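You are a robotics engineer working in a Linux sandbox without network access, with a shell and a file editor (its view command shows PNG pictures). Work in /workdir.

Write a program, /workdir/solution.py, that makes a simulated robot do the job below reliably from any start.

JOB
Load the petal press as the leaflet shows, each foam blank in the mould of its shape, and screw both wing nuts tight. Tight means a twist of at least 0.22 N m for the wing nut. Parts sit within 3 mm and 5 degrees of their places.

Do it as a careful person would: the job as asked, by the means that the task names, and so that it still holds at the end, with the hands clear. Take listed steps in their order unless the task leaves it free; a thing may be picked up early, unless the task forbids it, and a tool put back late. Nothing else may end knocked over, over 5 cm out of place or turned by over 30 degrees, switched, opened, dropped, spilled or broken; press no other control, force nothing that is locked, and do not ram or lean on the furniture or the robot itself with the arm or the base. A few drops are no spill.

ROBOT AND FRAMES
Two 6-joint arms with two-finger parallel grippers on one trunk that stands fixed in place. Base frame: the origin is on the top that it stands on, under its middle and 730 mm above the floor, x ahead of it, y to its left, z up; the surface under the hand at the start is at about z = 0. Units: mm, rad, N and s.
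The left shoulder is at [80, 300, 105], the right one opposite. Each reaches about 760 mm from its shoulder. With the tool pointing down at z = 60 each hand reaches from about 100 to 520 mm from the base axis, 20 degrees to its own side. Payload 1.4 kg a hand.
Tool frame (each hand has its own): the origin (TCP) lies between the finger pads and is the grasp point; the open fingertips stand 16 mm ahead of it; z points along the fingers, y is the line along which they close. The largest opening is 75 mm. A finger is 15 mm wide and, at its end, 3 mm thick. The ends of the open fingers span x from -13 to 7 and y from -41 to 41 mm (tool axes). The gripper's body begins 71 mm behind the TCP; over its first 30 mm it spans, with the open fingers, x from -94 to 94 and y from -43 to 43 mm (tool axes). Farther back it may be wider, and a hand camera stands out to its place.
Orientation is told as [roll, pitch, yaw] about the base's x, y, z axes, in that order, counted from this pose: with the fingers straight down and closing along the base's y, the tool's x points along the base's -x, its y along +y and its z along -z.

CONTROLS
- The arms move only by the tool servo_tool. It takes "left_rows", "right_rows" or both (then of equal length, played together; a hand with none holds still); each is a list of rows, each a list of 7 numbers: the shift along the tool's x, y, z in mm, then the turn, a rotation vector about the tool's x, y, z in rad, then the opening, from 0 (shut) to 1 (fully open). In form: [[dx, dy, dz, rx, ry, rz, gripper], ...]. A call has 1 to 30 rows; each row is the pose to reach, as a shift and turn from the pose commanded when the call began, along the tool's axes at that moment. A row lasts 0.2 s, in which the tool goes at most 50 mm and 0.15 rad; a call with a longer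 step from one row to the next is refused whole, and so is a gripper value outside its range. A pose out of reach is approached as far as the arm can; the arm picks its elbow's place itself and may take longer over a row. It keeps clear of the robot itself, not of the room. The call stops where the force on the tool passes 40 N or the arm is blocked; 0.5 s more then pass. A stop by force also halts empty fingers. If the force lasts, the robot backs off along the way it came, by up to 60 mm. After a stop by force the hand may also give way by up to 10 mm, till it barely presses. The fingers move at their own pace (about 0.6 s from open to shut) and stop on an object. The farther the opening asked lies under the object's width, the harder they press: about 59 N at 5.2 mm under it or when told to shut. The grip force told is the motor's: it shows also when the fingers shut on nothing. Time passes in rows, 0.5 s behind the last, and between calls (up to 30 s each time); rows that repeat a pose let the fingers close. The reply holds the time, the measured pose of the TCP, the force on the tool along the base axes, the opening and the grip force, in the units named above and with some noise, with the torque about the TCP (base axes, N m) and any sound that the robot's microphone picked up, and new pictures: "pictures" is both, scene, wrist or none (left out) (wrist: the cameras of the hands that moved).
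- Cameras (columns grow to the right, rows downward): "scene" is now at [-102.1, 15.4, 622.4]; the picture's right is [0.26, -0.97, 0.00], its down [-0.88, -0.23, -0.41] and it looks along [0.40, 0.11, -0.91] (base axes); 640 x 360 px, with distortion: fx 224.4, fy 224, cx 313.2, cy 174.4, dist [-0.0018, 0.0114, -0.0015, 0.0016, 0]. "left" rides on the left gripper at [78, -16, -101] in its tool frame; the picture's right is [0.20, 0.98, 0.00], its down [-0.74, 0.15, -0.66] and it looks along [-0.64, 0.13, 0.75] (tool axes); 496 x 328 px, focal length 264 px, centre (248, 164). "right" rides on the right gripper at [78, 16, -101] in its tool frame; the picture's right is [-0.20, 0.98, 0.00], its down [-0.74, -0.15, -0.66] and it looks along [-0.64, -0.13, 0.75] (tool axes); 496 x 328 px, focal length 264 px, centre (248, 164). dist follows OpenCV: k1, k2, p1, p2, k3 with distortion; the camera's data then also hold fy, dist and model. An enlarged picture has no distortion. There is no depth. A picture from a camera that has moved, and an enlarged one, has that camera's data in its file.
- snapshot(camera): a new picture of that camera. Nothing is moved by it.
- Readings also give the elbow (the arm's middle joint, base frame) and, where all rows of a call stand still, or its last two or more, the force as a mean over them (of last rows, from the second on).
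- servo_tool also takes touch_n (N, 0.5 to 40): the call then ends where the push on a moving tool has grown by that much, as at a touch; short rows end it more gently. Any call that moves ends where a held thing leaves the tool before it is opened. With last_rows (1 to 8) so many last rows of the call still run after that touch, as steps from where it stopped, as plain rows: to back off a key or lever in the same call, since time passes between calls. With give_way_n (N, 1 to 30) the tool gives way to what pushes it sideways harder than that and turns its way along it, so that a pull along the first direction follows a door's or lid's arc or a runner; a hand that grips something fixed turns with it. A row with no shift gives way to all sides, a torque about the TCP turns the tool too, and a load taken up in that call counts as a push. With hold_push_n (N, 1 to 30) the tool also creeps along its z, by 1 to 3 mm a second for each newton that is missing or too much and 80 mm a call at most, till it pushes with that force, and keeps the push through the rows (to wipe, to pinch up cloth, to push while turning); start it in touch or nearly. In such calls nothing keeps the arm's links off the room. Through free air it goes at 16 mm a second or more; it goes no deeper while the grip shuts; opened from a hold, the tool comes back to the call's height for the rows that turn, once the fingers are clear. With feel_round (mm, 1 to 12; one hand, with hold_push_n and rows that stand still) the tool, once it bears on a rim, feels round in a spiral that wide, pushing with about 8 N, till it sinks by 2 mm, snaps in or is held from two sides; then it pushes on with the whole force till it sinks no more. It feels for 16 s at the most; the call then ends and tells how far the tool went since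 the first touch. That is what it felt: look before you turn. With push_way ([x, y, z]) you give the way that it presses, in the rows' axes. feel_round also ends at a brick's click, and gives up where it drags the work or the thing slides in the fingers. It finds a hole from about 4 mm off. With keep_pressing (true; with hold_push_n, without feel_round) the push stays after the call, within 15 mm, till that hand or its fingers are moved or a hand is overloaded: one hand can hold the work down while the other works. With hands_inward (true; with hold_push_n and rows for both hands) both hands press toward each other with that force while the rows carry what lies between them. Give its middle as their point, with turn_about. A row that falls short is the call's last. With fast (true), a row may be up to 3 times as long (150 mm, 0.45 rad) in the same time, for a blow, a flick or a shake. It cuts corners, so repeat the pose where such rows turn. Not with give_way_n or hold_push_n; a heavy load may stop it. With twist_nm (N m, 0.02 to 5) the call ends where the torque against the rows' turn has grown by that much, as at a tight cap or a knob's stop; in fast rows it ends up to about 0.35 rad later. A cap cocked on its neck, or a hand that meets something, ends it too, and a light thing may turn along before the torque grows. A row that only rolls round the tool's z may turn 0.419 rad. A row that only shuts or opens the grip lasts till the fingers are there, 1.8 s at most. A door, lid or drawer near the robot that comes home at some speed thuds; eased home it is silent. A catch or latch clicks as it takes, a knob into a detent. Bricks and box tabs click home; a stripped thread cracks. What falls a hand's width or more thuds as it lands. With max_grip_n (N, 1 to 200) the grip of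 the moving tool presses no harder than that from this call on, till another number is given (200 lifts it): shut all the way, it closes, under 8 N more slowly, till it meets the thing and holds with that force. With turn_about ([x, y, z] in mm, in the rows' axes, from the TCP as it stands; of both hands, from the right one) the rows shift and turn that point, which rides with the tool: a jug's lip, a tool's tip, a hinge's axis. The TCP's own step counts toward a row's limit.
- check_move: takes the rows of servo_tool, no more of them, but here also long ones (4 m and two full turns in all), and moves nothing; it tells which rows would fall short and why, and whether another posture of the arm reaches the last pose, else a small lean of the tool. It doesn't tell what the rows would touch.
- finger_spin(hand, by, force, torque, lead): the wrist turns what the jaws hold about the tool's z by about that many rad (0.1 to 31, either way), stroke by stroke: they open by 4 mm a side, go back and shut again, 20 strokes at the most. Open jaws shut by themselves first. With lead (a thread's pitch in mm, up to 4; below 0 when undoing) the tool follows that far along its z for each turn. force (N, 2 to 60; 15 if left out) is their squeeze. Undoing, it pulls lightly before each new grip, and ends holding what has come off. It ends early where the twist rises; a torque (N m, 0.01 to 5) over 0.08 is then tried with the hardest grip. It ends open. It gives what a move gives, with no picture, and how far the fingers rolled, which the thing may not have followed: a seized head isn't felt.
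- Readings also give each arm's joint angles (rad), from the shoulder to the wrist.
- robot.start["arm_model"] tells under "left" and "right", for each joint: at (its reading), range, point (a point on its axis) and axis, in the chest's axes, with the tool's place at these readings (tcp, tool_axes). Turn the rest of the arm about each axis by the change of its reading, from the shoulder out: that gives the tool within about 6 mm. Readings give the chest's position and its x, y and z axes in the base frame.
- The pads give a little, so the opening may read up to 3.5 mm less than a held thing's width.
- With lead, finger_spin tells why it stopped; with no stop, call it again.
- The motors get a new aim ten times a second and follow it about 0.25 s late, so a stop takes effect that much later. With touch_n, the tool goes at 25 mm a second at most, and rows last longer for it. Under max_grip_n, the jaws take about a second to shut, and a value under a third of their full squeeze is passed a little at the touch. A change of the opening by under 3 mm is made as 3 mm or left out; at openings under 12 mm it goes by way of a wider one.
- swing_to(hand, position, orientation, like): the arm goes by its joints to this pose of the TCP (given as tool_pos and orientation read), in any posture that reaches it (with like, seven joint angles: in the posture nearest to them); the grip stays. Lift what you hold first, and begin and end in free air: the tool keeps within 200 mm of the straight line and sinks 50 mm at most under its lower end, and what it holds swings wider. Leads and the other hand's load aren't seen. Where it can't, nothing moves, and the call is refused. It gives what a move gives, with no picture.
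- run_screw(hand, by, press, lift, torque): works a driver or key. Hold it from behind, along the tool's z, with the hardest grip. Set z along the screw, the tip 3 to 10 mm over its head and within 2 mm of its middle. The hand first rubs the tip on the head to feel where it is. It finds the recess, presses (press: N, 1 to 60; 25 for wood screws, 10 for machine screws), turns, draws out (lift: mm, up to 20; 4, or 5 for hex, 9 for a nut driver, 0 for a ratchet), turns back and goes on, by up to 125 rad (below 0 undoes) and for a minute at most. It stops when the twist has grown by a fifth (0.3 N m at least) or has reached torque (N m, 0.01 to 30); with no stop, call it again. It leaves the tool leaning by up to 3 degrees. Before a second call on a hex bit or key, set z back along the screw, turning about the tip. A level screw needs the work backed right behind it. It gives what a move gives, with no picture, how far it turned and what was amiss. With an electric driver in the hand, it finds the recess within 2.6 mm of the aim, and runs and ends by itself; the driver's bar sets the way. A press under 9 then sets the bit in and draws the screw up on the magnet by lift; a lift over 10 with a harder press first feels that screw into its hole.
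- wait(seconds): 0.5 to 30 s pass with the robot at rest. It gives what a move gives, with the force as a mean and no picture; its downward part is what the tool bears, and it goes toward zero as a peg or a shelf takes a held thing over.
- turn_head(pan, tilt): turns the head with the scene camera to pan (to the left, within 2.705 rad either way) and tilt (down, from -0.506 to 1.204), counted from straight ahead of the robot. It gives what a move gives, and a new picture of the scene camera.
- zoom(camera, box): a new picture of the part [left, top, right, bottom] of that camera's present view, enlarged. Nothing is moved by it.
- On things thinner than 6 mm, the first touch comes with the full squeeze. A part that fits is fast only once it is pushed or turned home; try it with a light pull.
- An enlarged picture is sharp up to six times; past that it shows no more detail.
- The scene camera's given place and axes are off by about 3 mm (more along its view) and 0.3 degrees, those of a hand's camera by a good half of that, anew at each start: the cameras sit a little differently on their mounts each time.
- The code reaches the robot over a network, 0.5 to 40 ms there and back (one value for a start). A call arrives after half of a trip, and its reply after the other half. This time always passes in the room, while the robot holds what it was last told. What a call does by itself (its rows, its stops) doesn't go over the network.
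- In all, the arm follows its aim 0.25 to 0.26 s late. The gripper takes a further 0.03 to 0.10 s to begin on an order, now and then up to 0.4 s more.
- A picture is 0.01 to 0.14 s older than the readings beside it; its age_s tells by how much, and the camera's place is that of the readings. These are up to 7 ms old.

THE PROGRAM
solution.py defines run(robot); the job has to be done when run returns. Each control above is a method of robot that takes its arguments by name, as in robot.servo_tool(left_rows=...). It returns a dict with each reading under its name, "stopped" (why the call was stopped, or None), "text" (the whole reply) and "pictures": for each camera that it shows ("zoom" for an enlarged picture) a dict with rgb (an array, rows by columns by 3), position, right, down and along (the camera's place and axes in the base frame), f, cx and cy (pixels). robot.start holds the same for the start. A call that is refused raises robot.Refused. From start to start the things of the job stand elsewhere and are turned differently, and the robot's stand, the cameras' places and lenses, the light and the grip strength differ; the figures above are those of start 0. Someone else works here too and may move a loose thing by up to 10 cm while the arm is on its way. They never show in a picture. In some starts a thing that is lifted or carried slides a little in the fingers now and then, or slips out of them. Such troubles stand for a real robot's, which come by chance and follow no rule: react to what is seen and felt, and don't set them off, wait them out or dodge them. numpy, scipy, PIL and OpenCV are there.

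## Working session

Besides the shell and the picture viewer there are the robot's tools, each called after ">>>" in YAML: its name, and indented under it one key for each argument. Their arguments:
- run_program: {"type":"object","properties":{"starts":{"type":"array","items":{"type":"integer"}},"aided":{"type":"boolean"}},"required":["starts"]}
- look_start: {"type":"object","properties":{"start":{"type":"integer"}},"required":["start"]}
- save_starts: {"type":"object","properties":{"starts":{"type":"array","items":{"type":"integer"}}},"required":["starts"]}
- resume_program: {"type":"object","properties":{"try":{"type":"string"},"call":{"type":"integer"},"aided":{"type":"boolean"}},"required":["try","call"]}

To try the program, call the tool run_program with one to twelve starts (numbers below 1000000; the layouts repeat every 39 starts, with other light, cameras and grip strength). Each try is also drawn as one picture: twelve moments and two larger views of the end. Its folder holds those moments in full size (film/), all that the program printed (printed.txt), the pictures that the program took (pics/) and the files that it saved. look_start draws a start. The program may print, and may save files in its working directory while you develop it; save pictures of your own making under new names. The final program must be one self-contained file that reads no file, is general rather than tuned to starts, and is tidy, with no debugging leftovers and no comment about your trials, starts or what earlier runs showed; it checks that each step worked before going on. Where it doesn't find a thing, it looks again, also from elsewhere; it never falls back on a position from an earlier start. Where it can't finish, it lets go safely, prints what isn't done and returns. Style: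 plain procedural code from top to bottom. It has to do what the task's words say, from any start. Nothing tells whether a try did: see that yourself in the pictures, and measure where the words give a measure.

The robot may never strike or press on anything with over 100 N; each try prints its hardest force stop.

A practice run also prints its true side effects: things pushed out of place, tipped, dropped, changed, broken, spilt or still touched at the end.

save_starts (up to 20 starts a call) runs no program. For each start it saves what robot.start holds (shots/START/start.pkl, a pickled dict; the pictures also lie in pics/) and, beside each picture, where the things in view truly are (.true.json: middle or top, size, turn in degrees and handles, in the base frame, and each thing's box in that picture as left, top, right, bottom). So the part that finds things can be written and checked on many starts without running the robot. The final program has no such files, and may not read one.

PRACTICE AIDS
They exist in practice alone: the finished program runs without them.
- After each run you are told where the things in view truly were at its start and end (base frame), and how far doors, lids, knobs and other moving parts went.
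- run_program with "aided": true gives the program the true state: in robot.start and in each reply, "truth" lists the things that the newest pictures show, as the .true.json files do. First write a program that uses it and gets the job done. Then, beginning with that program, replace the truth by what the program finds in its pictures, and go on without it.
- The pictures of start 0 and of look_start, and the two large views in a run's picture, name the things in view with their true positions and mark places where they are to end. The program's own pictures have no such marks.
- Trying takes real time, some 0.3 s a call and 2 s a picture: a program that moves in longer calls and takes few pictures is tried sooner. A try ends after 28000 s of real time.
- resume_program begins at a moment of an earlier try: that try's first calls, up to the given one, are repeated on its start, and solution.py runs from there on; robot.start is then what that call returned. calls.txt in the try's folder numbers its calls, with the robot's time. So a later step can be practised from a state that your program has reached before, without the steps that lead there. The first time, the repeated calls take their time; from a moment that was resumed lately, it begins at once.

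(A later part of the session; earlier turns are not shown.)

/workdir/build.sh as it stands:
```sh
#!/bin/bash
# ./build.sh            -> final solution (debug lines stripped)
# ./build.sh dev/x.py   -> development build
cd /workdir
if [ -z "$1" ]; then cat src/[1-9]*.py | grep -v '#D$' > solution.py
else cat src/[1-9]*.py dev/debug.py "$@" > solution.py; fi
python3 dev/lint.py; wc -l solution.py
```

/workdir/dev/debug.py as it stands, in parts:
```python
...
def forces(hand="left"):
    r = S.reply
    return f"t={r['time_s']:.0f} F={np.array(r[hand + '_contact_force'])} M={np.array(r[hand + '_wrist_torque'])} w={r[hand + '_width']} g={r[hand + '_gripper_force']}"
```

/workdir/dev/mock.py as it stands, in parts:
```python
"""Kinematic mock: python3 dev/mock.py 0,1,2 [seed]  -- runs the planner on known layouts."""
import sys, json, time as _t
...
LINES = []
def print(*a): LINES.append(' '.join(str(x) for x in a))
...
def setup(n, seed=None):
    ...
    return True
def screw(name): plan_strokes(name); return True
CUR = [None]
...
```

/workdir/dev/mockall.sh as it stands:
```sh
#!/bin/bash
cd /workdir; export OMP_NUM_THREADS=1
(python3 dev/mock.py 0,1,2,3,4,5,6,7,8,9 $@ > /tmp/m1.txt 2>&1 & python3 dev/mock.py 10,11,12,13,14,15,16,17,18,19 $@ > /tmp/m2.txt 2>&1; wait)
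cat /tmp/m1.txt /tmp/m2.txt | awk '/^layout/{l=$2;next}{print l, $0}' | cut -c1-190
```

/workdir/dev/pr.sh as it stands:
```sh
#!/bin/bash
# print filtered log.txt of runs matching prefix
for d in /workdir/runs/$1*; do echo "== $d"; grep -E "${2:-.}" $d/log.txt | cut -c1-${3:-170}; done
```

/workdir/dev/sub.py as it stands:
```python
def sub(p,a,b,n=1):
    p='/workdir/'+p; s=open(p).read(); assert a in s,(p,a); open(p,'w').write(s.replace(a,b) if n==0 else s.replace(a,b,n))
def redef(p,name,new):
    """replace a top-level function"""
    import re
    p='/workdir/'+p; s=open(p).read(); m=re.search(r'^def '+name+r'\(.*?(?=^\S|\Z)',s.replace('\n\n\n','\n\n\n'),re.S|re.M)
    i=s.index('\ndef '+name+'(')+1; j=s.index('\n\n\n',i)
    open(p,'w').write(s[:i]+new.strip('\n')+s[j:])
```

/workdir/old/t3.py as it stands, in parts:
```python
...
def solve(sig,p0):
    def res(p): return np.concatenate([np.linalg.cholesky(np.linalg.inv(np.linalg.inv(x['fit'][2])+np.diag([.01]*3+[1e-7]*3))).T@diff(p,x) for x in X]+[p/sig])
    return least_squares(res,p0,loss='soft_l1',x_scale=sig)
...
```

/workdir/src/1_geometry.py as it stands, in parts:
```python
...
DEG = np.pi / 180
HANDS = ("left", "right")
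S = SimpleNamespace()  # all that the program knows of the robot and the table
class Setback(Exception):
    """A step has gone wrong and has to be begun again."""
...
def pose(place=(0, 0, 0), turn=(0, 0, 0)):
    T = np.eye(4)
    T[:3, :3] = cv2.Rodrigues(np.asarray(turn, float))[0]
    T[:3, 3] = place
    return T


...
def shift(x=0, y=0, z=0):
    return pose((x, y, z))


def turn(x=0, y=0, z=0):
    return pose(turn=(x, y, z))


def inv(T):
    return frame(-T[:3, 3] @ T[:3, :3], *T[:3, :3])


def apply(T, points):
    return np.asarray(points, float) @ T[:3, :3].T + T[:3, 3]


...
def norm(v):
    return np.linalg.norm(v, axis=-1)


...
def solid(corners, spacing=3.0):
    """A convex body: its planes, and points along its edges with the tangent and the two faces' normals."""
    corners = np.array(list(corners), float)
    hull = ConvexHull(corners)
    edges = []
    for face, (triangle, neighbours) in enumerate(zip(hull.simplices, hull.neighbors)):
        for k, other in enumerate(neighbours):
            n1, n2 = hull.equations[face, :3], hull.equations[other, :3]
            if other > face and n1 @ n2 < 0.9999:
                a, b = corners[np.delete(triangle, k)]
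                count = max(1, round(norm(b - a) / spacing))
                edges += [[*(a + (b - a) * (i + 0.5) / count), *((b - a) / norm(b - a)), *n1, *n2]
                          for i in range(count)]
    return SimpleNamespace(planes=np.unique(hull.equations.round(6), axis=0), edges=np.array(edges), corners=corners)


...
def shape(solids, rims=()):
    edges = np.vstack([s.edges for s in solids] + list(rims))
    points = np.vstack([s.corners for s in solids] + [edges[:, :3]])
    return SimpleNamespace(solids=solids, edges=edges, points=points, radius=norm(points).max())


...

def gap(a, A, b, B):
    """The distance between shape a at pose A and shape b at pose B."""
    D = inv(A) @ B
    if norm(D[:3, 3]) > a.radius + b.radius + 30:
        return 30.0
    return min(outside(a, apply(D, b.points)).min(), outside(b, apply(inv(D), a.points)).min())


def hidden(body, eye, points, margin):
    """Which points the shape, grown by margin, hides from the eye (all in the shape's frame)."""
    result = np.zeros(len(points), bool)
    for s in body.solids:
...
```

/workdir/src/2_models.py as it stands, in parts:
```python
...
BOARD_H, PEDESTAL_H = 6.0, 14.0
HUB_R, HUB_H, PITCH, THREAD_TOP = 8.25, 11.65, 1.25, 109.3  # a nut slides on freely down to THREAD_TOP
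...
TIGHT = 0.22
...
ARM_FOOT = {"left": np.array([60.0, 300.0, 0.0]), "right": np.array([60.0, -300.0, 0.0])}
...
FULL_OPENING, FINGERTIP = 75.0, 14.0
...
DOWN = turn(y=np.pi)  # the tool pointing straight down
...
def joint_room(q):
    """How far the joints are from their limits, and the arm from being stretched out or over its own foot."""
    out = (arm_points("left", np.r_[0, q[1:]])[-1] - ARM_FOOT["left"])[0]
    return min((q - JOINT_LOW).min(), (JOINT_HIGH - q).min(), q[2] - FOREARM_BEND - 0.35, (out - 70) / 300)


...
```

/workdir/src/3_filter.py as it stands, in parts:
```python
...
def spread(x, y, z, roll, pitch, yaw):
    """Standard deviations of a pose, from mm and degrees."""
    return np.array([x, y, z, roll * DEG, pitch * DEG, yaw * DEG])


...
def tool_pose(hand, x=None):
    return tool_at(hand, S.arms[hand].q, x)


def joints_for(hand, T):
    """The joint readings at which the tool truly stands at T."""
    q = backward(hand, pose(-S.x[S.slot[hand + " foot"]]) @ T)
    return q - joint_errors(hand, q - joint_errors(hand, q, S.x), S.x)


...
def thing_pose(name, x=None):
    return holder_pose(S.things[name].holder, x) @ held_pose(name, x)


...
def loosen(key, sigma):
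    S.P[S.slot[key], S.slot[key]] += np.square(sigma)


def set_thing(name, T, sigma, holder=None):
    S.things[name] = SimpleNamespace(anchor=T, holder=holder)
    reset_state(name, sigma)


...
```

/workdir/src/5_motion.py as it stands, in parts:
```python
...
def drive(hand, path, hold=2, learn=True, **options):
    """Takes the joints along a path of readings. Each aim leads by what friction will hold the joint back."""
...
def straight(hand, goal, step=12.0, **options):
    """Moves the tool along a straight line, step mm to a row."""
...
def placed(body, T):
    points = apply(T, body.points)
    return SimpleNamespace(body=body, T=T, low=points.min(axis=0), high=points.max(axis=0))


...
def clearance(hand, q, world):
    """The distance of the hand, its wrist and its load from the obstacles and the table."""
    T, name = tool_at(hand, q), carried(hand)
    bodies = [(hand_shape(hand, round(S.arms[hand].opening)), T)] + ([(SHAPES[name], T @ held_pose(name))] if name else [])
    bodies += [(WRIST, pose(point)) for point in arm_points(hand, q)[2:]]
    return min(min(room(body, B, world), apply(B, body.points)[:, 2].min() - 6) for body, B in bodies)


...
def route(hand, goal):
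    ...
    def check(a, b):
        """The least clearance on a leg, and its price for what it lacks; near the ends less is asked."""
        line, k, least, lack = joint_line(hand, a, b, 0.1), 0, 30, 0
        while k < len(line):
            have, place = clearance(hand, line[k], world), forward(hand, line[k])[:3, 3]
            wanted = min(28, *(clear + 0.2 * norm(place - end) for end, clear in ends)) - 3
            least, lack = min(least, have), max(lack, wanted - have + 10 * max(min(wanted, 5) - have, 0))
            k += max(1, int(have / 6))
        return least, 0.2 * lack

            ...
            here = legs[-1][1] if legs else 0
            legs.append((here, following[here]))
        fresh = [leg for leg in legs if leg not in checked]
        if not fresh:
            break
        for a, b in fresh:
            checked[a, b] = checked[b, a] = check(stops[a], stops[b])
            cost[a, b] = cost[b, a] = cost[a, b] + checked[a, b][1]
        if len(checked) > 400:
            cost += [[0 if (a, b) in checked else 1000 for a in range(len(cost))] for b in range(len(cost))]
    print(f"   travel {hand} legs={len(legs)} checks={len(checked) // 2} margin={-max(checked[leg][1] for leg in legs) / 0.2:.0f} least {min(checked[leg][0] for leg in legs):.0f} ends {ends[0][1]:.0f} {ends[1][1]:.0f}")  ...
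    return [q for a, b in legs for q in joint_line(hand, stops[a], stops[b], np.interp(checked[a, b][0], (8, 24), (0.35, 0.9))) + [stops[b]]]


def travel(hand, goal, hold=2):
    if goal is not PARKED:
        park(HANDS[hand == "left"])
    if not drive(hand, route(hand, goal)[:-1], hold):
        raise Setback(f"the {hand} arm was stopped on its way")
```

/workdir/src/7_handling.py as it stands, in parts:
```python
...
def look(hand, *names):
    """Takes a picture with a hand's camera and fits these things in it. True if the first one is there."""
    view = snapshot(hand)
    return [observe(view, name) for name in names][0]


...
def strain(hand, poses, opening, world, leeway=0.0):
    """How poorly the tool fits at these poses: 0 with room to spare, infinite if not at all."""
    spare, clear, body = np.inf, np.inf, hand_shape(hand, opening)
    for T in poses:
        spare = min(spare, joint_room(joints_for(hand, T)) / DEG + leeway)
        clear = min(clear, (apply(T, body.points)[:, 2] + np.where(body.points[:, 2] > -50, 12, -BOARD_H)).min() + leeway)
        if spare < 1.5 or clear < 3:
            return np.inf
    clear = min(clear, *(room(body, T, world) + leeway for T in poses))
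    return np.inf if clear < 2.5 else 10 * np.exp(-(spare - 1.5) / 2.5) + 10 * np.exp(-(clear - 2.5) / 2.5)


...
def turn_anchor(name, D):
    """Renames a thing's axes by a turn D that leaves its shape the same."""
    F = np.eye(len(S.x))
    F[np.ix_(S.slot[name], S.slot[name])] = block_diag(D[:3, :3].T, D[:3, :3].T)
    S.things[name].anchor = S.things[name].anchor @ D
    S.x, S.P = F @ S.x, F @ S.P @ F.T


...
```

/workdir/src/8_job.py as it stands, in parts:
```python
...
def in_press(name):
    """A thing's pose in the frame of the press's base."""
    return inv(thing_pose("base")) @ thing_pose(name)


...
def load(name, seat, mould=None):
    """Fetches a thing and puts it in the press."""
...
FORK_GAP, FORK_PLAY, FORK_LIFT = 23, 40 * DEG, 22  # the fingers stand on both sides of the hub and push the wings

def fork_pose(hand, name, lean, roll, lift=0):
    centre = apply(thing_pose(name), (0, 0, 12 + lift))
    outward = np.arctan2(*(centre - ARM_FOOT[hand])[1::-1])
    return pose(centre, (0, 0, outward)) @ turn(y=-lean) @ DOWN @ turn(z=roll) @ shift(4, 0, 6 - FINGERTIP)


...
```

```bash
cd /workdir && python3 - <<'E'
import sys; sys.path.insert(0,'dev')
from sub import *
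redef('src/1_geometry.py','gap','''
def gap(a, A, b, B):
    """The distance between shape a at pose A and shape b at pose B, 30 mm at the most."""
    D, least = inv(A) @ B, 30.0
    for body, points in ((a, apply(D, b.points)), (b, apply(inv(D), a.points))):
        columns = np.ascontiguousarray(points.T)
        for part in body.solids:
            near = columns[:, np.maximum(part.low - columns, columns - part.high).max(axis=0) < least]
            least = (part.planes[:, :3] @ near + part.planes[:, 3:]).max(axis=0).min(initial=least)
    return least
''')
sub('src/1_geometry.py','''    return SimpleNamespace(planes=np.unique(hull.equations.round(6), axis=0), edges=np.array(edges), corners=corners)''',
'''    return SimpleNamespace(planes=np.unique(hull.equations.round(6), axis=0), edges=np.array(edges), corners=corners,
                           low=corners.min(axis=0)[:, None], high=corners.max(axis=0)[:, None])''')
sub('src/1_geometry.py','''    points = np.vstack([s.corners for s in solids] + [edges[:, :3]])
    return SimpleNamespace(solids=solids, edges=edges, points=points, radius=norm(points).max())''',
'''    corners = np.vstack([s.corners for s in solids])
    points = np.vstack([corners, edges[:, :3]])
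    return SimpleNamespace(solids=solids, edges=edges, corners=corners, points=points, radius=norm(corners).max(),
                           probes=points[np.unique(np.round(points / 4), axis=0, return_index=True)[1]])''')
sub('src/1_geometry.py','''((a, apply(D, b.points)), (b, apply(inv(D), a.points)))''','''((a, apply(D, b.probes)), (b, apply(inv(D), a.probes)))''')
sub('src/5_motion.py','''    points = apply(T, body.points)
    return SimpleNamespace(body=body''','''    points = apply(T, body.corners)
    return SimpleNamespace(body=body''')
sub('src/5_motion.py','''apply(B, body.points)[:, 2].min() - 6)''','''apply(B, body.corners)[:, 2].min() - 6)''')
sub('src/7_handling.py','''(apply(T, body.points)[:, 2] + np.where(body.points[:, 2] > -50, 12, -BOARD_H))''','''(apply(T, body.corners)[:, 2] + np.where(body.corners[:, 2] > -50, 12, -BOARD_H))''')
sub('src/5_motion.py','''        while k < len(line):''','''        while k < len(line) and lack < 100:''')
sub('src/5_motion.py','''        if len(checked) > 400:''','''        if len(checked) > 1000:''')
s=open('src/8_job.py').read()
i=s.index('def fork_pose(')
s=s[:i]+'''def fork_frame(fork):
    """The tool's axes at the nut's middle, leaning outward, before the roll."""
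    centre = apply(thing_pose(fork.nut), (0, 0, 12))
    return pose(centre, (0, 0, np.arctan2(*(centre - ARM_FOOT[fork.hand])[1::-1]))) @ turn(y=-fork.lean) @ DOWN


def fork_pose(fork, roll, lift=0):
    return shift(z=lift) @ fork_frame(fork) @ turn(z=roll) @ turn(y=-fork.dip) @ shift(4, 0, 6 - FINGERTIP)


def fork_roll(fork, across):
    """The roll at which the fingers stand apart along this direction."""
    x, y = np.linalg.solve(fork_frame(fork)[:2, :2], across[:2])
    return np.arctan2(-x, y)


def plan_fork(name):
    """The hand that can best turn a nut, how it leans, how it dips its camera, and its first and last roll."""
    best, fork = np.inf, None
    for hand, lean, dip, span, middle in product(HANDS, range(-10, 41, 5), (0, 8, 16, 24), (208, 196), (0, -4, 4, -8, 8)):
        cost = abs(lean) / 5 + dip / 8 + (208 - span) / 4
        option = SimpleNamespace(nut=name, hand=hand, lean=lean * DEG, dip=dip * DEG,
                                 first=(middle - span / 2) * DEG, last=(middle + span / 2) * DEG)
        rolls = np.linspace(option.first, option.last, 5)
        cost += strain(hand, (fork_pose(option, roll, lift) for lift in (FORK_LIFT, -7) for roll in rolls), FORK_GAP, []) if cost < best else 0
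        if cost < best:
            best, fork = cost, option
    print("   fork", round(best, 1), fork and (fork.hand, np.array([fork.lean, fork.dip, fork.first, fork.last]) / DEG))  #D
    if fork is None:
        raise Setback(f"the {name} is out of reach")
    return fork


def press_home(fork):
    """Turns on in small steps and measures the twist. True once it is well above what counts as tight."""
    hand, first = fork.hand, fork_roll(fork, tool_pose(fork.hand)[:3, 1])
    for roll in np.arange(first + 3 * DEG, min(first + 35 * DEG, fork.last + 6 * DEG), 1.5 * DEG):
        if not drive(hand, [joints_for(hand, fork_pose(fork, roll))], hold=3, learn=False):
            return False
        print(f"   twist {roll / DEG:.0f} {forces(hand)}")  #D
        if S.reply[hand + "_wrist_torque"][2] > 2.1 * TIGHT and S.reply[hand + "_gripper_force"] > 5:
            return True
    return False


def screw(name):
    """Runs a nut down in half turns, lifting the fork over its wings to go back, and makes it tight."""
    fork = plan_fork(name)
    hand = fork.hand
    S.arms[hand].grip = FORK_GAP / FULL_OPENING

    def sweep(start, end, lift, step, **options):
        rolls = np.linspace(start, end, 2 + int(abs(end - start) / step))
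        return drive(hand, [joints_for(hand, fork_pose(fork, roll, lift)) for roll in rolls], 1, **options)

    for stroke in range(24):
        earliest = fork.first - 30 * DEG
        wings = (fork_roll(fork, thing_pose(name)[:3, 0]) - earliest) % np.pi + earliest
        start = max(wings, fork.first)
        if stroke == 0:
            travel(hand, joints_for(hand, fork_pose(fork, start, FORK_LIFT)))
            look(hand, name, "base")
        else:
            sweep(fork_roll(fork, tool_pose(hand)[:3, 1]), start, FORK_LIFT, 0.135)
        straight(hand, fork_pose(fork, start), 8, learn=False)
        tight = not sweep(start, fork.last, 0, 0.09, twist_nm=0.2) and press_home(fork)
        end = fork_roll(fork, tool_pose(hand)[:3, 1])
        sweep(end, end - 20 * DEG, 0, 0.12)
        straight(hand, fork_pose(fork, end - 20 * DEG, FORK_LIFT), 12, learn=False)
        turned = max(end - FORK_PLAY - wings, 0)
        turn_anchor(name, turn(z=-turned))
        S.things[name].anchor = shift(z=-PITCH * turned / (2 * np.pi)) @ S.things[name].anchor
        loosen(name, spread(0.2, 0.2, 0.3, 0.3, 0.3, 10))
        loosen("base", spread(0.3, 0.3, 0, 0, 0, 0.2))
        if not look(hand, name, "base"):
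            loosen(name, spread(1, 1, 2, 0, 0, 45))
            look(hand, name)
        print(f"   stroke {stroke} wings {wings / DEG:.0f} end {end / DEG:.0f} z {in_press(name)[2, 3]:.1f} tight {tight}")  #D
        if tight:
            return True
    return False


'''
open('src/8_job.py','w').write(s)
sub('src/8_job.py','''strain(hand, (fork_pose(option, roll, lift) for lift in (FORK_LIFT, -7) for roll in rolls), FORK_GAP, []) if cost < best else 0''',
'''strain(hand, [fork_pose(option, roll, lift) for lift in (FORK_LIFT, -7) for roll in rolls], FORK_GAP, []) if cost < best else 0''')
sub('dev/mock.py','plan_strokes','plan_fork')
E
cat > /tmp/a.py <<'E'
import sys; sys.argv=['x']
exec(open('/workdir/dev/mock.py').read())
P=builtins.print
setup(0)
for z in ((0,0,0),(-7,2,5),(7,-3,-5)):
    S.x[S.slot['left zeros']][3:]=0; S.x[S.slot['left zeros'][3:]]=np.array(z)*DEG
    for r in (110,130,160,200,300,400,440,480,520):
        set_thing('nut 1',shift(60+r,400,109) if r>450 else shift(60+r,300,109),spread(1,1,1,1,1,1)); LINES.clear()
        try: plan_fork('nut 1')
        except Setback: pass
        P(z,r,LINES[-1])
E
time python3 /tmp/a.py
```

```text
(0, 0, 0) 110    fork 9.0 ('right', array([  40.,    8., -104.,  104.]))
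(0, 0, 0) 130    fork 8.8 ('left', array([  15.,    0., -104.,  104.]))
(0, 0, 0) 160    fork 3.3 ('left', array([  10.,    0., -104.,  104.]))
(0, 0, 0) 200    fork 1.8 ('left', array([   5.,    0., -104.,  104.]))
(0, 0, 0) 300    fork 1.3 ('left', array([   5.,    0., -112.,   96.]))
(0, 0, 0) 400    fork 2.8 ('left', array([  10.,    0., -112.,   96.]))
(0, 0, 0) 440    fork 3.3 ('left', array([  15.,    0., -112.,   96.]))
(0, 0, 0) 480    fork 4.7 ('left', array([  15.,    8., -104.,  104.]))
(0, 0, 0) 520    fork 6.0 ('left', array([  25.,    8., -104.,  104.]))
(-7, 2, 5) 110    fork 9.0 ('right', array([  40.,    8., -104.,  104.]))
(-7, 2, 5) 130    fork 9.1 ('right', array([  40.,    8., -104.,  104.]))
(-7, 2, 5) 160    fork 7.8 ('left', array([  20.,    0., -104.,  104.]))
(-7, 2, 5) 200    fork 3.7 ('left', array([  15.,    0., -104.,  104.]))
(-7, 2, 5) 300    fork 2.6 ('left', array([  10.,    0., -112.,   96.]))
(-7, 2, 5) 400    fork 3.5 ('left', array([ 15.,   0., -96., 112.]))
(-7, 2, 5) 440    fork 4.1 ('left', array([ 20.,   0., -96., 112.]))
(-7, 2, 5) 480    fork 5.1 ('left', array([ 25.,   0., -96., 112.]))
(-7, 2, 5) 520    fork 6.1 ('left', array([  25.,    8., -100.,  108.]))
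(7, -3, -5) 110    fork 4.6 ('left', array([   5.,    0., -104.,  104.]))
(7, -3, -5) 130    fork 2.1 ('left', array([   5.,    0., -104.,  104.]))
(7, -3, -5) 160    fork 0.8 ('left', array([   0.,    0., -104.,  104.]))
(7, -3, -5) 200    fork 0.2 ('left', array([   0.,    0., -104.,  104.]))
(7, -3, -5) 300    fork 0.2 ('left', array([   0.,    0., -112.,   96.]))
(7, -3, -5) 400    fork 2.0 ('left', array([  10.,    0., -112.,   96.]))
(7, -3, -5) 440    fork 3.0 ('left', array([  15.,    0., -108.,  100.]))
(7, -3, -5) 480    fork 4.3 ('left', array([  15.,    8., -112.,   96.]))
(7, -3, -5) 520    fork 6.1 ('left', array([  25.,    8., -108.,  100.]))
real	0m8.412s
user	0m9.152s
sys	0m0.251s
```

```bash
cd /workdir && sed -i 's/range(-10, 41, 5), (0, 8, 16, 24)/range(-10, 31, 5), (0, 8, 16, 24)/; s/np.linspace(option.first, option.last, 5)/np.linspace(option.first, option.last, 9)/' src/8_job.py && sed -i 's/(110,130,160,200,300,400,440,480,520)/(110,130,145,160,180)/' /tmp/a.py && python3 /tmp/a.py; python3 - <<'E'
import json,numpy as np
o=[]
for s in range(20):
    t=[t for t in json.load(open(f'/workdir/shots/{s}/pics/000_scene.true.json'))['things'] if t['name']=='press base'][0]
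    a=np.radians(t['yaw']); o.append(sorted(round(np.hypot(t['centre'][0]+k*70*np.cos(a)-60,t['centre'][1]+k*70*np.sin(a)-300)) for k in(-1,1)))
print(o)
E
```

```text
(0, 0, 0) 110    fork inf None
(0, 0, 0) 130    fork 8.8 ('left', array([  15.,    0., -104.,  104.]))
(0, 0, 0) 145    fork 5.0 ('left', array([  10.,    0., -104.,  104.]))
(0, 0, 0) 160    fork 3.3 ('left', array([  10.,    0., -104.,  104.]))
(0, 0, 0) 180    fork 2.5 ('left', array([  10.,    0., -104.,  104.]))
(-7, 2, 5) 110    fork inf None
(-7, 2, 5) 130    fork inf None
(-7, 2, 5) 145    fork 15.1 ('left', array([ 20.,   0., -98.,  98.]))
(-7, 2, 5) 160    fork 7.8 ('left', array([  20.,    0., -104.,  104.]))
(-7, 2, 5) 180    fork 4.9 ('left', array([  20.,    0., -104.,  104.]))
(7, -3, -5) 110    fork 4.6 ('left', array([   5.,    0., -104.,  104.]))
(7, -3, -5) 130    fork 2.1 ('left', array([   5.,    0., -104.,  104.]))
(7, -3, -5) 145    fork 1.4 ('left', array([   0.,    0., -104.,  104.]))
(7, -3, -5) 160    fork 0.8 ('left', array([   0.,    0., -104.,  104.]))
(7, -3, -5) 180    fork 0.4 ('left', array([   0.,    0., -104.,  104.]))
[[331, 336], [331, 454], [278, 385], [172, 308], [163, 301], [311, 415], [203, 340], [324, 402], [213, 313], [164, 304], [196, 285], [306, 389], [268, 406], [158, 285], [193, 333], [248, 313], [189, 329], [309, 443], [267, 277], [211, 336]]
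```

```bash
cd /workdir && sed -i 's/(0, 8, 16, 24), (208/(0, 8, 16), (208/' src/8_job.py && sed -i 's/(out - 70) \/ 300/(out - 50) \/ 300/' src/2_models.py && ./build.sh dev/r0.py && time dev/mockall.sh 1
```

```text
1906 solution.py
2   orange mould: 3.5, inf, inf; 3.5, 5.7, inf; 3.5, 4.6, inf m=-0 least=11 1s ['LIMIT drawn']
3   orange mould: 3.4, inf, inf; 3.4, 7.4, inf; 3.4, 5.3, inf m=-0 least=8 1s ['LIMIT drawn']
5   orange mould: 3.3, inf, inf; 3.3, 4.9, inf; 3.3, 3.9, inf m=-0 least=11 1s ['LIMIT drawn']
12   orange mould: 3.3, inf, inf; 3.3, 5.3, inf; 3.3, 3.9, inf m=-0 least=9 1s ['LIMIT drawn']
real	3m48.670s
user	6m59.119s
sys	0m3.515s
```

>>> run_program:
  starts: [7,3]
  aided: true

```text
start 7: the program ran to its end; ended at 2044 s after 1493 calls; force stops 0; side effects: none; picture: runs/036_start7/film.png
truly, at the start (base frame, mm): press base middle [400.0, 187.0, 59.0], turned 106.0 degrees; petal mould middle [362.0, 647.0, 12.0], turned -120.0 degrees; leaf blank middle [375.0, 385.0, 16.0], turned -90.0 degrees; mould cover middle [491.0, -184.0, 12.0], turned -79.0 degrees; petal mould middle [539.0, 504.0, 12.0], turned -178.0 degrees; lily blank middle [480.0, 385.0, 16.0], turned -90.0 degrees; mould cover middle [370.0, -142.0, 12.0], turned 83.0 degrees; petal mould middle [208.0, 518.0, 12.0], turned 59.0 degrees; tulip blank middle [270.0, 385.0, 16.0], turned -90.0 degrees; mould cover middle [232.0, -146.0, 12.0], turned 33.0 degrees; clamp bar middle [440.0, 5.0, 13.0], turned 0.0 degrees; washer middle [315.0, 35.0, 15.0], turned 90.0 degrees; washer middle [315.0, -27.0, 15.0], turned 90.0 degrees; wing nut middle [160.0, 34.0, 9.0], turned -135.0 degrees; wing nut middle [232.0, -44.0, 15.0], turned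 -36.0 degrees; parts board middle [375.0, 485.0, 7.0], turned -90.0 degrees
truly, at the end (base frame, mm): press base middle [404.0, 188.0, 59.0], turned 107.0 degrees; petal mould middle [490.0, 231.0, 6.0], turned 111.0 degrees; leaf blank middle [491.0, 232.0, 10.0], turned -70.0 degrees; mould cover middle [405.0, 187.0, 20.0], turned 107.0 degrees; petal mould middle [404.0, 187.0, 32.0], turned 107.0 degrees; mould cover middle [404.0, 188.0, 44.0], turned 107.0 degrees; petal mould middle [404.0, 188.0, 56.0], turned -73.0 degrees; mould cover middle [404.0, 188.0, 68.0], turned 107.0 degrees; clamp bar middle [405.0, 189.0, 81.0], turned -73.0 degrees; washer middle [425.0, 121.0, 89.0], turned 144.0 degrees; washer middle [385.0, 254.0, 89.0], turned 146.0 degrees; wing nut middle [384.0, 255.0, 120.0], turned 79.0 degrees; wing nut middle [425.0, 121.0, 113.0], turned 64.0 degrees; parts board middle [390.0, -98.0, 7.0], turned -91.0 degrees
! setback: the nut 1 isn't where it was
! setback: the fingers have missed the nut 1
! setback: the nut 1 isn't where it was
! setback: the fingers have missed the nut 1
! setback: the nut 1 isn't where it was
! setback: the nut 2 has slipped out of the fingers
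! setback: the left arm was stopped on its way
! setback: the nut 2 isn't to be found
! setback: the nut 2 isn't to be found
! setback: the nut 2 isn't to be found
! setback: the nut 2 isn't to be found
! setback: the nut 2 isn't to be found
! setback: the nut 2 isn't to be found
! SETBACK the nut 2 isn't to be found

start 3: the program ran to its end; ended at 127 s after 89 calls; force stops 0; side effects: none; picture: runs/036_start3/film.png
truly, at the start (base frame, mm): press base middle [299.0, 285.0, 59.0], turned 10.0 degrees; petal mould middle [359.0, 590.0, 12.0], turned -91.0 degrees; leaf blank middle [356.0, 428.0, 16.0], turned -91.0 degrees; mould cover middle [541.0, -157.0, 11.0], turned 107.0 degrees; petal mould middle [484.0, 668.0, 12.0], turned 137.0 degrees; lily blank middle [461.0, 426.0, 16.0], turned -91.0 degrees; mould cover middle [362.0, -141.0, 12.0], turned -105.0 degrees; petal mould middle [221.0, 621.0, 12.0], turned 122.0 degrees; mould cover middle [270.0, -107.0, 12.0], turned -90.0 degrees; clamp bar middle [408.0, 73.0, 13.0], turned 58.0 degrees; washer middle [315.0, 85.0, 15.0], turned 90.0 degrees; washer middle [315.0, 23.0, 15.0], turned 90.0 degrees; wing nut middle [117.0, 52.0, 9.0], turned 34.0 degrees; wing nut middle [251.0, 63.0, 15.0], turned -6.0 degrees; leaflet middle [644.0, 266.0, 133.0], turned -90.0 degrees; parts board middle [358.0, 528.0, 7.0], turned -91.0 degrees
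truly, at the end (base frame, mm): press base middle [299.0, 285.0, 59.0], turned 10.0 degrees; petal mould middle [298.0, 285.0, 20.0], turned -169.0 degrees; leaf blank middle [356.0, 428.0, 16.0], turned -91.0 degrees; mould cover middle [541.0, -157.0, 11.0], turned 107.0 degrees; petal mould middle [484.0, 668.0, 12.0], turned 137.0 degrees; lily blank middle [461.0, 426.0, 16.0], turned -91.0 degrees; mould cover middle [362.0, -141.0, 12.0], turned -105.0 degrees; petal mould middle [221.0, 621.0, 12.0], turned 122.0 degrees; tulip blank middle [251.0, 430.0, 16.0], turned -91.0 degrees; mould cover middle [270.0, -107.0, 12.0], turned -90.0 degrees; clamp bar middle [408.0, 73.0, 13.0], turned 58.0 degrees; washer middle [315.0, 85.0, 15.0], turned 90.0 degrees; washer middle [315.0, 23.0, 15.0], turned 90.0 degrees; wing nut middle [117.0, 52.0, 9.0], turned 34.0 degrees; wing nut middle [251.0, 63.0, 15.0], turned -6.0 degrees; parts board middle [358.0, 528.0, 7.0], turned -91.0 degrees
! setback: the leaf is out of reach
! setback: the leaf is out of reach
! setback: the leaf is out of reach
! setback: the leaf is out of reach
! setback: the leaf is out of reach
! setback: the leaf is out of reach
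! setback: the leaf is out of reach
! setback: the leaf is out of reach
! SETBACK the leaf is out of reach
```

```bash
cd /workdir; dev/pr.sh 036 "STEP|setback|SETBACK|SOUND|STOPPED|stroke|twist|fork" 130
```

```text
== /workdir/runs/036_start3
STEP blue mould
STEP leaf
! setback: the leaf is out of reach
! setback: the leaf is out of reach
! setback: the leaf is out of reach
! setback: the leaf is out of reach
! setback: the leaf is out of reach
! setback: the leaf is out of reach
! setback: the leaf is out of reach
! setback: the leaf is out of reach
! SETBACK the leaf is out of reach
== /workdir/runs/036_start7
STEP blue mould
STEP leaf
STEP blue cover
STEP orange mould
STEP lily
STEP orange cover
STEP teal mould
STEP tulip
STEP teal cover
STEP bar
STEP washer 1
STEP washer 2
STEP nut 1
! setback: the nut 1 isn't where it was
! setback: the fingers have missed the nut 1
! setback: the nut 1 isn't where it was
! setback: the fingers have missed the nut 1
! setback: the nut 1 isn't where it was
   fork 3.3 ('left', array([ 15.,   0., -96., 112.]))
   stroke 0 wings -90 end 112 z 109.5 tight False
   stroke 1 wings -101 end 112 z 109.0 tight False
   stroke 2 wings -102 end 112 z 108.3 tight False
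   stroke 3 wings -101 end 112 z 107.7 tight False
   stroke 4 wings -103 end 112 z 107.1 tight False
   stroke 5 wings -102 end 112 z 106.5 tight False
   stroke 6 wings -101 end 112 z 105.9 tight False
   stroke 7 wings -102 end 112 z 105.2 tight False
   stroke 8 wings -100 end 112 z 104.6 tight False
   stroke 9 wings -102 end 111 z 104.0 tight False
   stroke 10 wings -100 end 111 z 103.3 tight False
   STOPPED stopped in row 5 (left hand): the held thing left the tool; the commanded pose is now the measured one
   stroke 11 wings -100 end 111 z 102.7 tight False
   stroke 12 wings -105 end 113 z 102.2 tight False
   STOPPED stopped in row 13 (left hand): the torque grew by the amount asked; the commanded pose is now the measured one
   twist -39 t=1511 F=[ 6.9 -1.7  4.4] M=[-0.32  0.18  0.39] w=22.3 g=49.3
   twist -38 t=1513 F=[-6.8  3.6 -4.2] M=[-0.48 -0.11  0.69] w=22.3 g=49.3
   stroke 13 wings -96 end -42 z 102.0 tight True
STEP nut 2
   STOPPED stopped in row 5 (left hand): the held thing left the tool; the commanded pose is now the measured one
! setback: the nut 2 has slipped out of the fingers
   STOPPED stopped in row 20 (left hand): the held thing left the tool; the commanded pose is now the measured one
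! setback: the left arm was stopped on its way
! setback: the nut 2 isn't to be found
! setback: the nut 2 isn't to be found
! setback: the nut 2 isn't to be found
! setback: the nut 2 isn't to be found
! setback: the nut 2 isn't to be found
! setback: the nut 2 isn't to be found
! SETBACK the nut 2 isn't to be found
```

```bash
cd /workdir && ls && wc -l src/*.py && cat src/1_geometry.py src/2_models.py
```

```text
__pycache__
bak
build.sh
dev
mont.py
old
pics
runs
shots
solution.py
src
start0
  154 src/1_geometry.py
  134 src/2_models.py
  158 src/3_filter.py
  213 src/4_vision.py
  256 src/5_motion.py
  209 src/6_survey.py
  317 src/7_handling.py
  230 src/8_job.py
   59 src/9_run.py
 1730 total
"""Loads the petal press in the leaflet's order and screws both wing nuts tight.

The head camera surveys the table, and the hand cameras measure each thing before it is taken and each
place before something is put there. Every picture is fitted with a wire model of the thing. One Kalman
filter turns these fits into the poses of the things and the errors of the arms and cameras.

Units: mm, rad, N. A pose is a 4 x 4 matrix. A thing's frame lies in the middle of its underside, with x
along its length and z up.
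"""
from functools import lru_cache
from itertools import product
from types import SimpleNamespace

import cv2
import numpy as np
from scipy.linalg import block_diag
from scipy.sparse.csgraph import dijkstra
from scipy.spatial import ConvexHull
from scipy.spatial.transform import Rotation

DEG = np.pi / 180
HANDS = ("left", "right")
S = SimpleNamespace()  # all that the program knows of the robot and the table


class Setback(Exception):
    """A step has gone wrong and has to be begun again."""


# ---------------------------------------------------------------- poses and solids

def pose(place=(0, 0, 0), turn=(0, 0, 0)):
    T = np.eye(4)
    T[:3, :3] = cv2.Rodrigues(np.asarray(turn, float))[0]
    T[:3, 3] = place
    return T


def frame(place, *axes):
    T = pose(place)
    T[:3, :3] = np.transpose(axes)
    return T


def shift(x=0, y=0, z=0):
    return pose((x, y, z))


def turn(x=0, y=0, z=0):
    return pose(turn=(x, y, z))


def inv(T):
    return frame(-T[:3, 3] @ T[:3, :3], *T[:3, :3])


def apply(T, points):
    return np.asarray(points, float) @ T[:3, :3].T + T[:3, 3]


def nudge(T, d):
    """T after a shift and turn d along its own axes."""
    return T @ pose(d[:3], d[3:])


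def between(A, B):
    """The shift and turn along A's axes that lead from A to B."""
    D = inv(A) @ B
    return np.r_[D[:3, 3], Rotation.from_matrix(D[:3, :3]).as_rotvec()]


def heading(T):
    return np.arctan2(T[1, 0], T[0, 0])


def norm(v):
    return np.linalg.norm(v, axis=-1)


def oval(a, b, power=1.0, corners=20):
    t = np.arange(corners) * 2 * np.pi / corners
    return np.c_[a * np.cos(t), b * np.sign(np.sin(t)) * np.abs(np.sin(t)) ** power]


def solid(corners, spacing=3.0):
    """A convex body: its planes, and points along its edges with the tangent and the two faces' normals."""
    corners = np.array(list(corners), float)
    hull = ConvexHull(corners)
    edges = []
    for face, (triangle, neighbours) in enumerate(zip(hull.simplices, hull.neighbors)):
        for k, other in enumerate(neighbours):
            n1, n2 = hull.equations[face, :3], hull.equations[other, :3]
            if other > face and n1 @ n2 < 0.9999:
                a, b = corners[np.delete(triangle, k)]
                count = max(1, round(norm(b - a) / spacing))
                edges += [[*(a + (b - a) * (i + 0.5) / count), *((b - a) / norm(b - a)), *n1, *n2]
                          for i in range(count)]
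    return SimpleNamespace(planes=np.unique(hull.equations.round(6), axis=0), edges=np.array(edges), corners=corners,
                           low=corners.min(axis=0)[:, None], high=corners.max(axis=0)[:, None])


def box(xs, ys, zs, spacing=3.0):
    return solid(product(xs, ys, zs), spacing)


def prism(outline, z0, z1, spacing=3.0):
    return solid([(x, y, z) for x, y in outline for z in (z0, z1)], spacing)


def rim(outline, z):
    """Edge points round a hole in a level face."""
    along = np.roll(outline, -1, axis=0) - outline
    tx, ty = (along / norm(along)[:, None]).T
    zero = np.zeros(len(outline))
    return np.c_[outline + along / 2, zero + z, tx, ty, zero, zero, zero, zero + 1, -ty, tx, zero]


def shape(solids, rims=()):
    edges = np.vstack([s.edges for s in solids] + list(rims))
    corners = np.vstack([s.corners for s in solids])
    points = np.vstack([corners, edges[:, :3]])
    return SimpleNamespace(solids=solids, edges=edges, corners=corners, points=points, radius=norm(corners).max(),
                           probes=points[np.unique(np.round(points / 4), axis=0, return_index=True)[1]])


def outside(body, points):
    """How far each point lies outside a shape, at the least."""
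    return np.min([(points @ s.planes[:, :3].T + s.planes[:, 3]).max(axis=1) for s in body.solids], axis=0)


def gap(a, A, b, B):
    """The distance between shape a at pose A and shape b at pose B, 30 mm at the most."""
    D, least = inv(A) @ B, 30.0
    for body, points in ((a, apply(D, b.probes)), (b, apply(inv(D), a.probes))):
        columns = np.ascontiguousarray(points.T)
        for part in body.solids:
            near = columns[:, np.maximum(part.low - columns, columns - part.high).max(axis=0) < least]
            least = (part.planes[:, :3] @ near + part.planes[:, 3:]).max(axis=0).min(initial=least)
    return least


def hidden(body, eye, points, margin):
    """Which points the shape, grown by margin, hides from the eye (all in the shape's frame)."""
    result = np.zeros(len(points), bool)
    for s in body.solids:
        a = s.planes[:, :3] @ eye + s.planes[:, 3] - margin
        b = points @ s.planes[:, :3].T + s.planes[:, 3] - margin
        t = a / np.where(a == b, 1e-9, a - b)
        enter = np.where((a > 0) & (b <= 0), t, 0).max(axis=1, initial=0)
        leave = np.where((a <= 0) & (b > 0), t, 1).min(axis=1, initial=1)
        result |= ~((a > 0) & (b > 0)).any(axis=1) & (enter < leave)
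    return result


# ---------------------------------------------------------------- the kit

LAYERS = (("blue", "leaf"), ("orange", "lily"), ("teal", "tulip"))  # the leaflet's moulds and blanks, bottom up
BLANKS = {"leaf": (44.5, 17.0, 2.0), "lily": (40.5, 19.5, 1.37), "tulip": (32.5, 21.0, 0.95)}
STUD_X, STUD_R, STUD_TOP = 70.0, 4.0, 118.0
BASE_H, PLATE_H, BAR_H, BLANK_H, WASHER_H = 14.0, 12.0, 14.0, 3.0, 2.0
BOARD_H, PEDESTAL_H = 6.0, 14.0
HUB_R, HUB_H, PITCH, THREAD_TOP = 8.25, 11.65, 1.25, 109.3  # a nut slides on freely down to THREAD_TOP
WING = ((8, 3.2), (13.8, 4.7), (19.6, 12.8), (18.7, 19.2), (17.5, 20.7), (15.7, 21.4), (12.3, 21.1), (10.9, 20.2), (6.8, 11.2))
TIGHT = 0.22


def plate_shape(width, height, rims=()):
    holes = [rim(oval(4.9, 4.9) + (x, 0), height) for x in (-STUD_X, STUD_X)]
    return shape([box((-85, 85), (-width / 2, width / 2), (0, height))], holes + list(rims))


@lru_cache(maxsize=None)
def blank_shape(name, width):
    a, _, power = BLANKS[name]
    return shape([prism(oval(a, width / 2, power), 0, BLANK_H)])


def kit_shapes():
    studs = [prism(oval(STUD_R, STUD_R, corners=16) + (x, 0), BASE_H, STUD_TOP) for x in (-STUD_X, STUD_X)]
    wings = [solid([(x, side * r, z) for r, z in WING for x in (-1.65, 1.65)], 1.5) for side in (-1, 1)]
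    shapes = {"base": shape([box((-100, 100), (-50, 50), (0, BASE_H))] + studs), "bar": plate_shape(48, BAR_H)}
    for colour, blank in LAYERS:
        a, b, power = BLANKS[blank]
        shapes[colour + " mould"] = plate_shape(56, PLATE_H, [rim(oval(a + 1, b + 1, power), PLATE_H)])
        shapes[colour + " cover"] = plate_shape(56, PLATE_H)
        shapes[blank] = blank_shape(blank, 2 * b)
    for k in "12":
        shapes["washer " + k] = shape([prism(oval(12, 12, corners=36), 0, WASHER_H)], [rim(oval(4.7, 4.7), WASHER_H)])
        shapes["nut " + k] = shape([prism(oval(HUB_R, HUB_R, corners=32), 0, HUB_H, 1.5)] + wings)
    return shapes


SHAPES = kit_shapes()


def grip_width(name):
    return 2 * SHAPES[name].points[:, 1].max()


def kind_of(name):
    return "blank" if name in BLANKS else name.split()[0] if name.startswith(("base", "washer", "nut")) else "plate"


# ---------------------------------------------------------------- the robot

# Joints, the same way round for both arms: base yaw, shoulder, elbow and wrist pitch, wrist yaw, roll.
ARM_FOOT = {"left": np.array([60.0, 300.0, 0.0]), "right": np.array([60.0, -300.0, 0.0])}
SHOULDER_OUT, SHOULDER_UP, UPPER_ARM, WRIST_LINK = 20.1, 104.9, 264.0, 74.0
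FOREARM, FOREARM_BEND = np.hypot(245.0, 60.0), np.arctan2(60.0, 245.0)
WRIST_IN_TOOL = np.array([-44.0, 0.0, -166.3])
JOINT_LOW = np.array([-2.55, -1.536, 0.035, -1.536, -1.536, -2.059])
JOINT_HIGH = np.array([2.55, 2.059, 3.054, 1.536, 1.536, 2.059])
FULL_OPENING, FINGERTIP = 75.0, 14.0
FINGER = ((13.4, -5.3, -0.3, 2.5), (-13.15, -30.0, 0.8, 7.2), (-56.0, -61.5, 2.5, 25.1))  # z, rear x, inner, outer y
MOUNT = {hand: shift(77.6, 16.1 * side, -101.2) @ turn(z=0.204 * side) @ turn(y=-0.7163) @ turn(z=np.pi / 2)
         for hand, side in zip(HANDS, (-1, 1))}  # the hand cameras in the tool frames
HAND_BODY = shape([box((-94, 8), (-48, 48), (-101, -64), 8)])
DOWN = turn(y=np.pi)  # the tool pointing straight down


@lru_cache(maxsize=None)
def finger_shape(opening, spacing=3.0):
    levels = [[(x, opening / 2 + y, z) for x in (rear, 6.5) for y in (inner, outer)] for z, rear, inner, outer in FINGER]
    fingers = shape([solid(np.array(a + b) * (1, side, 1), spacing) for a, b in zip(levels, levels[1:]) for side in (-1, 1)])
    fingers.edges = fingers.edges[(np.abs(fingers.edges[:, 5]) > 0.1) | (fingers.edges[:, 2] > 0)]  # not the seams
    return fingers


@lru_cache(maxsize=None)
def hand_shape(hand, opening):
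    """Fingers, body, wrist motor and camera, for keeping clear of things."""
    y = MOUNT[hand][1, 3]
    parts = [box((-94, 8), (-58, 58), (-101, -56), 8), box((-80, -8), (-36, 36), (-205, -101), 12),
             box((58, 96), (y - 19, y + 19), (-122, -82), 8), box((0, 70), (y - 14, y + 14), (-135, -100), 12)]
    return shape(finger_shape(opening, 5.0).solids + parts)


def arm_points(hand, q):
    """Shoulder, elbow, wrist pitch joint and wrist centre."""
    out, up = np.array([np.cos(q[0]), np.sin(q[0]), 0]), np.array([0, 0, 1.0])
    points = [ARM_FOOT[hand] + SHOULDER_OUT * out + SHOULDER_UP * up]
    for length, angle in ((UPPER_ARM, q[1]), (FOREARM, q[1] + q[2] - FOREARM_BEND), (WRIST_LINK, q[1] + q[2] + q[3])):
        points.append(points[-1] + length * (np.sin(angle) * out + np.cos(angle) * up))
    return np.array(points)


def arm_shape(hand, q):
    """The arm's pillar and links in the base frame."""
    joints = np.vstack([ARM_FOOT[hand], arm_points(hand, q)])
    ball = np.array([c for c in product((-1, 0, 1), repeat=3) if any(c)])
    ball = ball / norm(ball)[:, None]
    return shape([solid(np.vstack([a + r * ball, b + r * ball]), 40)
                  for a, b, r in zip(joints, joints[1:], (55, 55, 50, 50))])


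def forward(hand, q):
    T = turn(z=q[0]) @ turn(y=q[1] + q[2] + q[3]) @ turn(x=-q[4]) @ turn(z=q[5])
    T[:3, 3] = arm_points(hand, q)[-1] - T[:3, :3] @ WRIST_IN_TOOL
    return T


def backward(hand, T):
    """The joint angles for a tool pose; the arm is stretched out where the pose is too far away."""
    wrist = apply(T, WRIST_IN_TOOL) - ARM_FOOT[hand]
    yaw = np.arctan2(wrist[1], wrist[0])
    M = turn(z=-yaw) @ T
    pitch = np.arctan2(M[0, 2], M[2, 2]) % (2 * np.pi)
    out = np.hypot(*wrist[:2]) - SHOULDER_OUT - WRIST_LINK * np.sin(pitch)
    up = wrist[2] - SHOULDER_UP - WRIST_LINK * np.cos(pitch)
    bend = np.arccos(np.clip((out ** 2 + up ** 2 - UPPER_ARM ** 2 - FOREARM ** 2) / (2 * UPPER_ARM * FOREARM), -1, 1))
    shoulder = np.arctan2(out, up) - np.arctan2(FOREARM * np.sin(bend), UPPER_ARM + FOREARM * np.cos(bend))
    elbow = bend + FOREARM_BEND
    return np.array([yaw, shoulder, elbow, pitch - shoulder - elbow, np.arcsin(np.clip(M[1, 2], -1, 1)),
                     np.arctan2(M[1, 0], M[1, 1])])


def joint_room(q):
    """How far the joints are from their limits, and the arm from being stretched out or over its own foot."""
    out = (arm_points("left", np.r_[0, q[1:]])[-1] - ARM_FOOT["left"])[0]
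    return min((q - JOINT_LOW).min(), (JOINT_HIGH - q).min(), q[2] - FOREARM_BEND - 0.35, (out - 50) / 300)


def read_pose(reply, hand):
    T = pose(reply[hand + "_tool_pos"])
    T[:3, :3] = Rotation.from_euler("xyz", reply[hand + "_orientation"]).as_matrix() @ DOWN[:3, :3]
    return T
```

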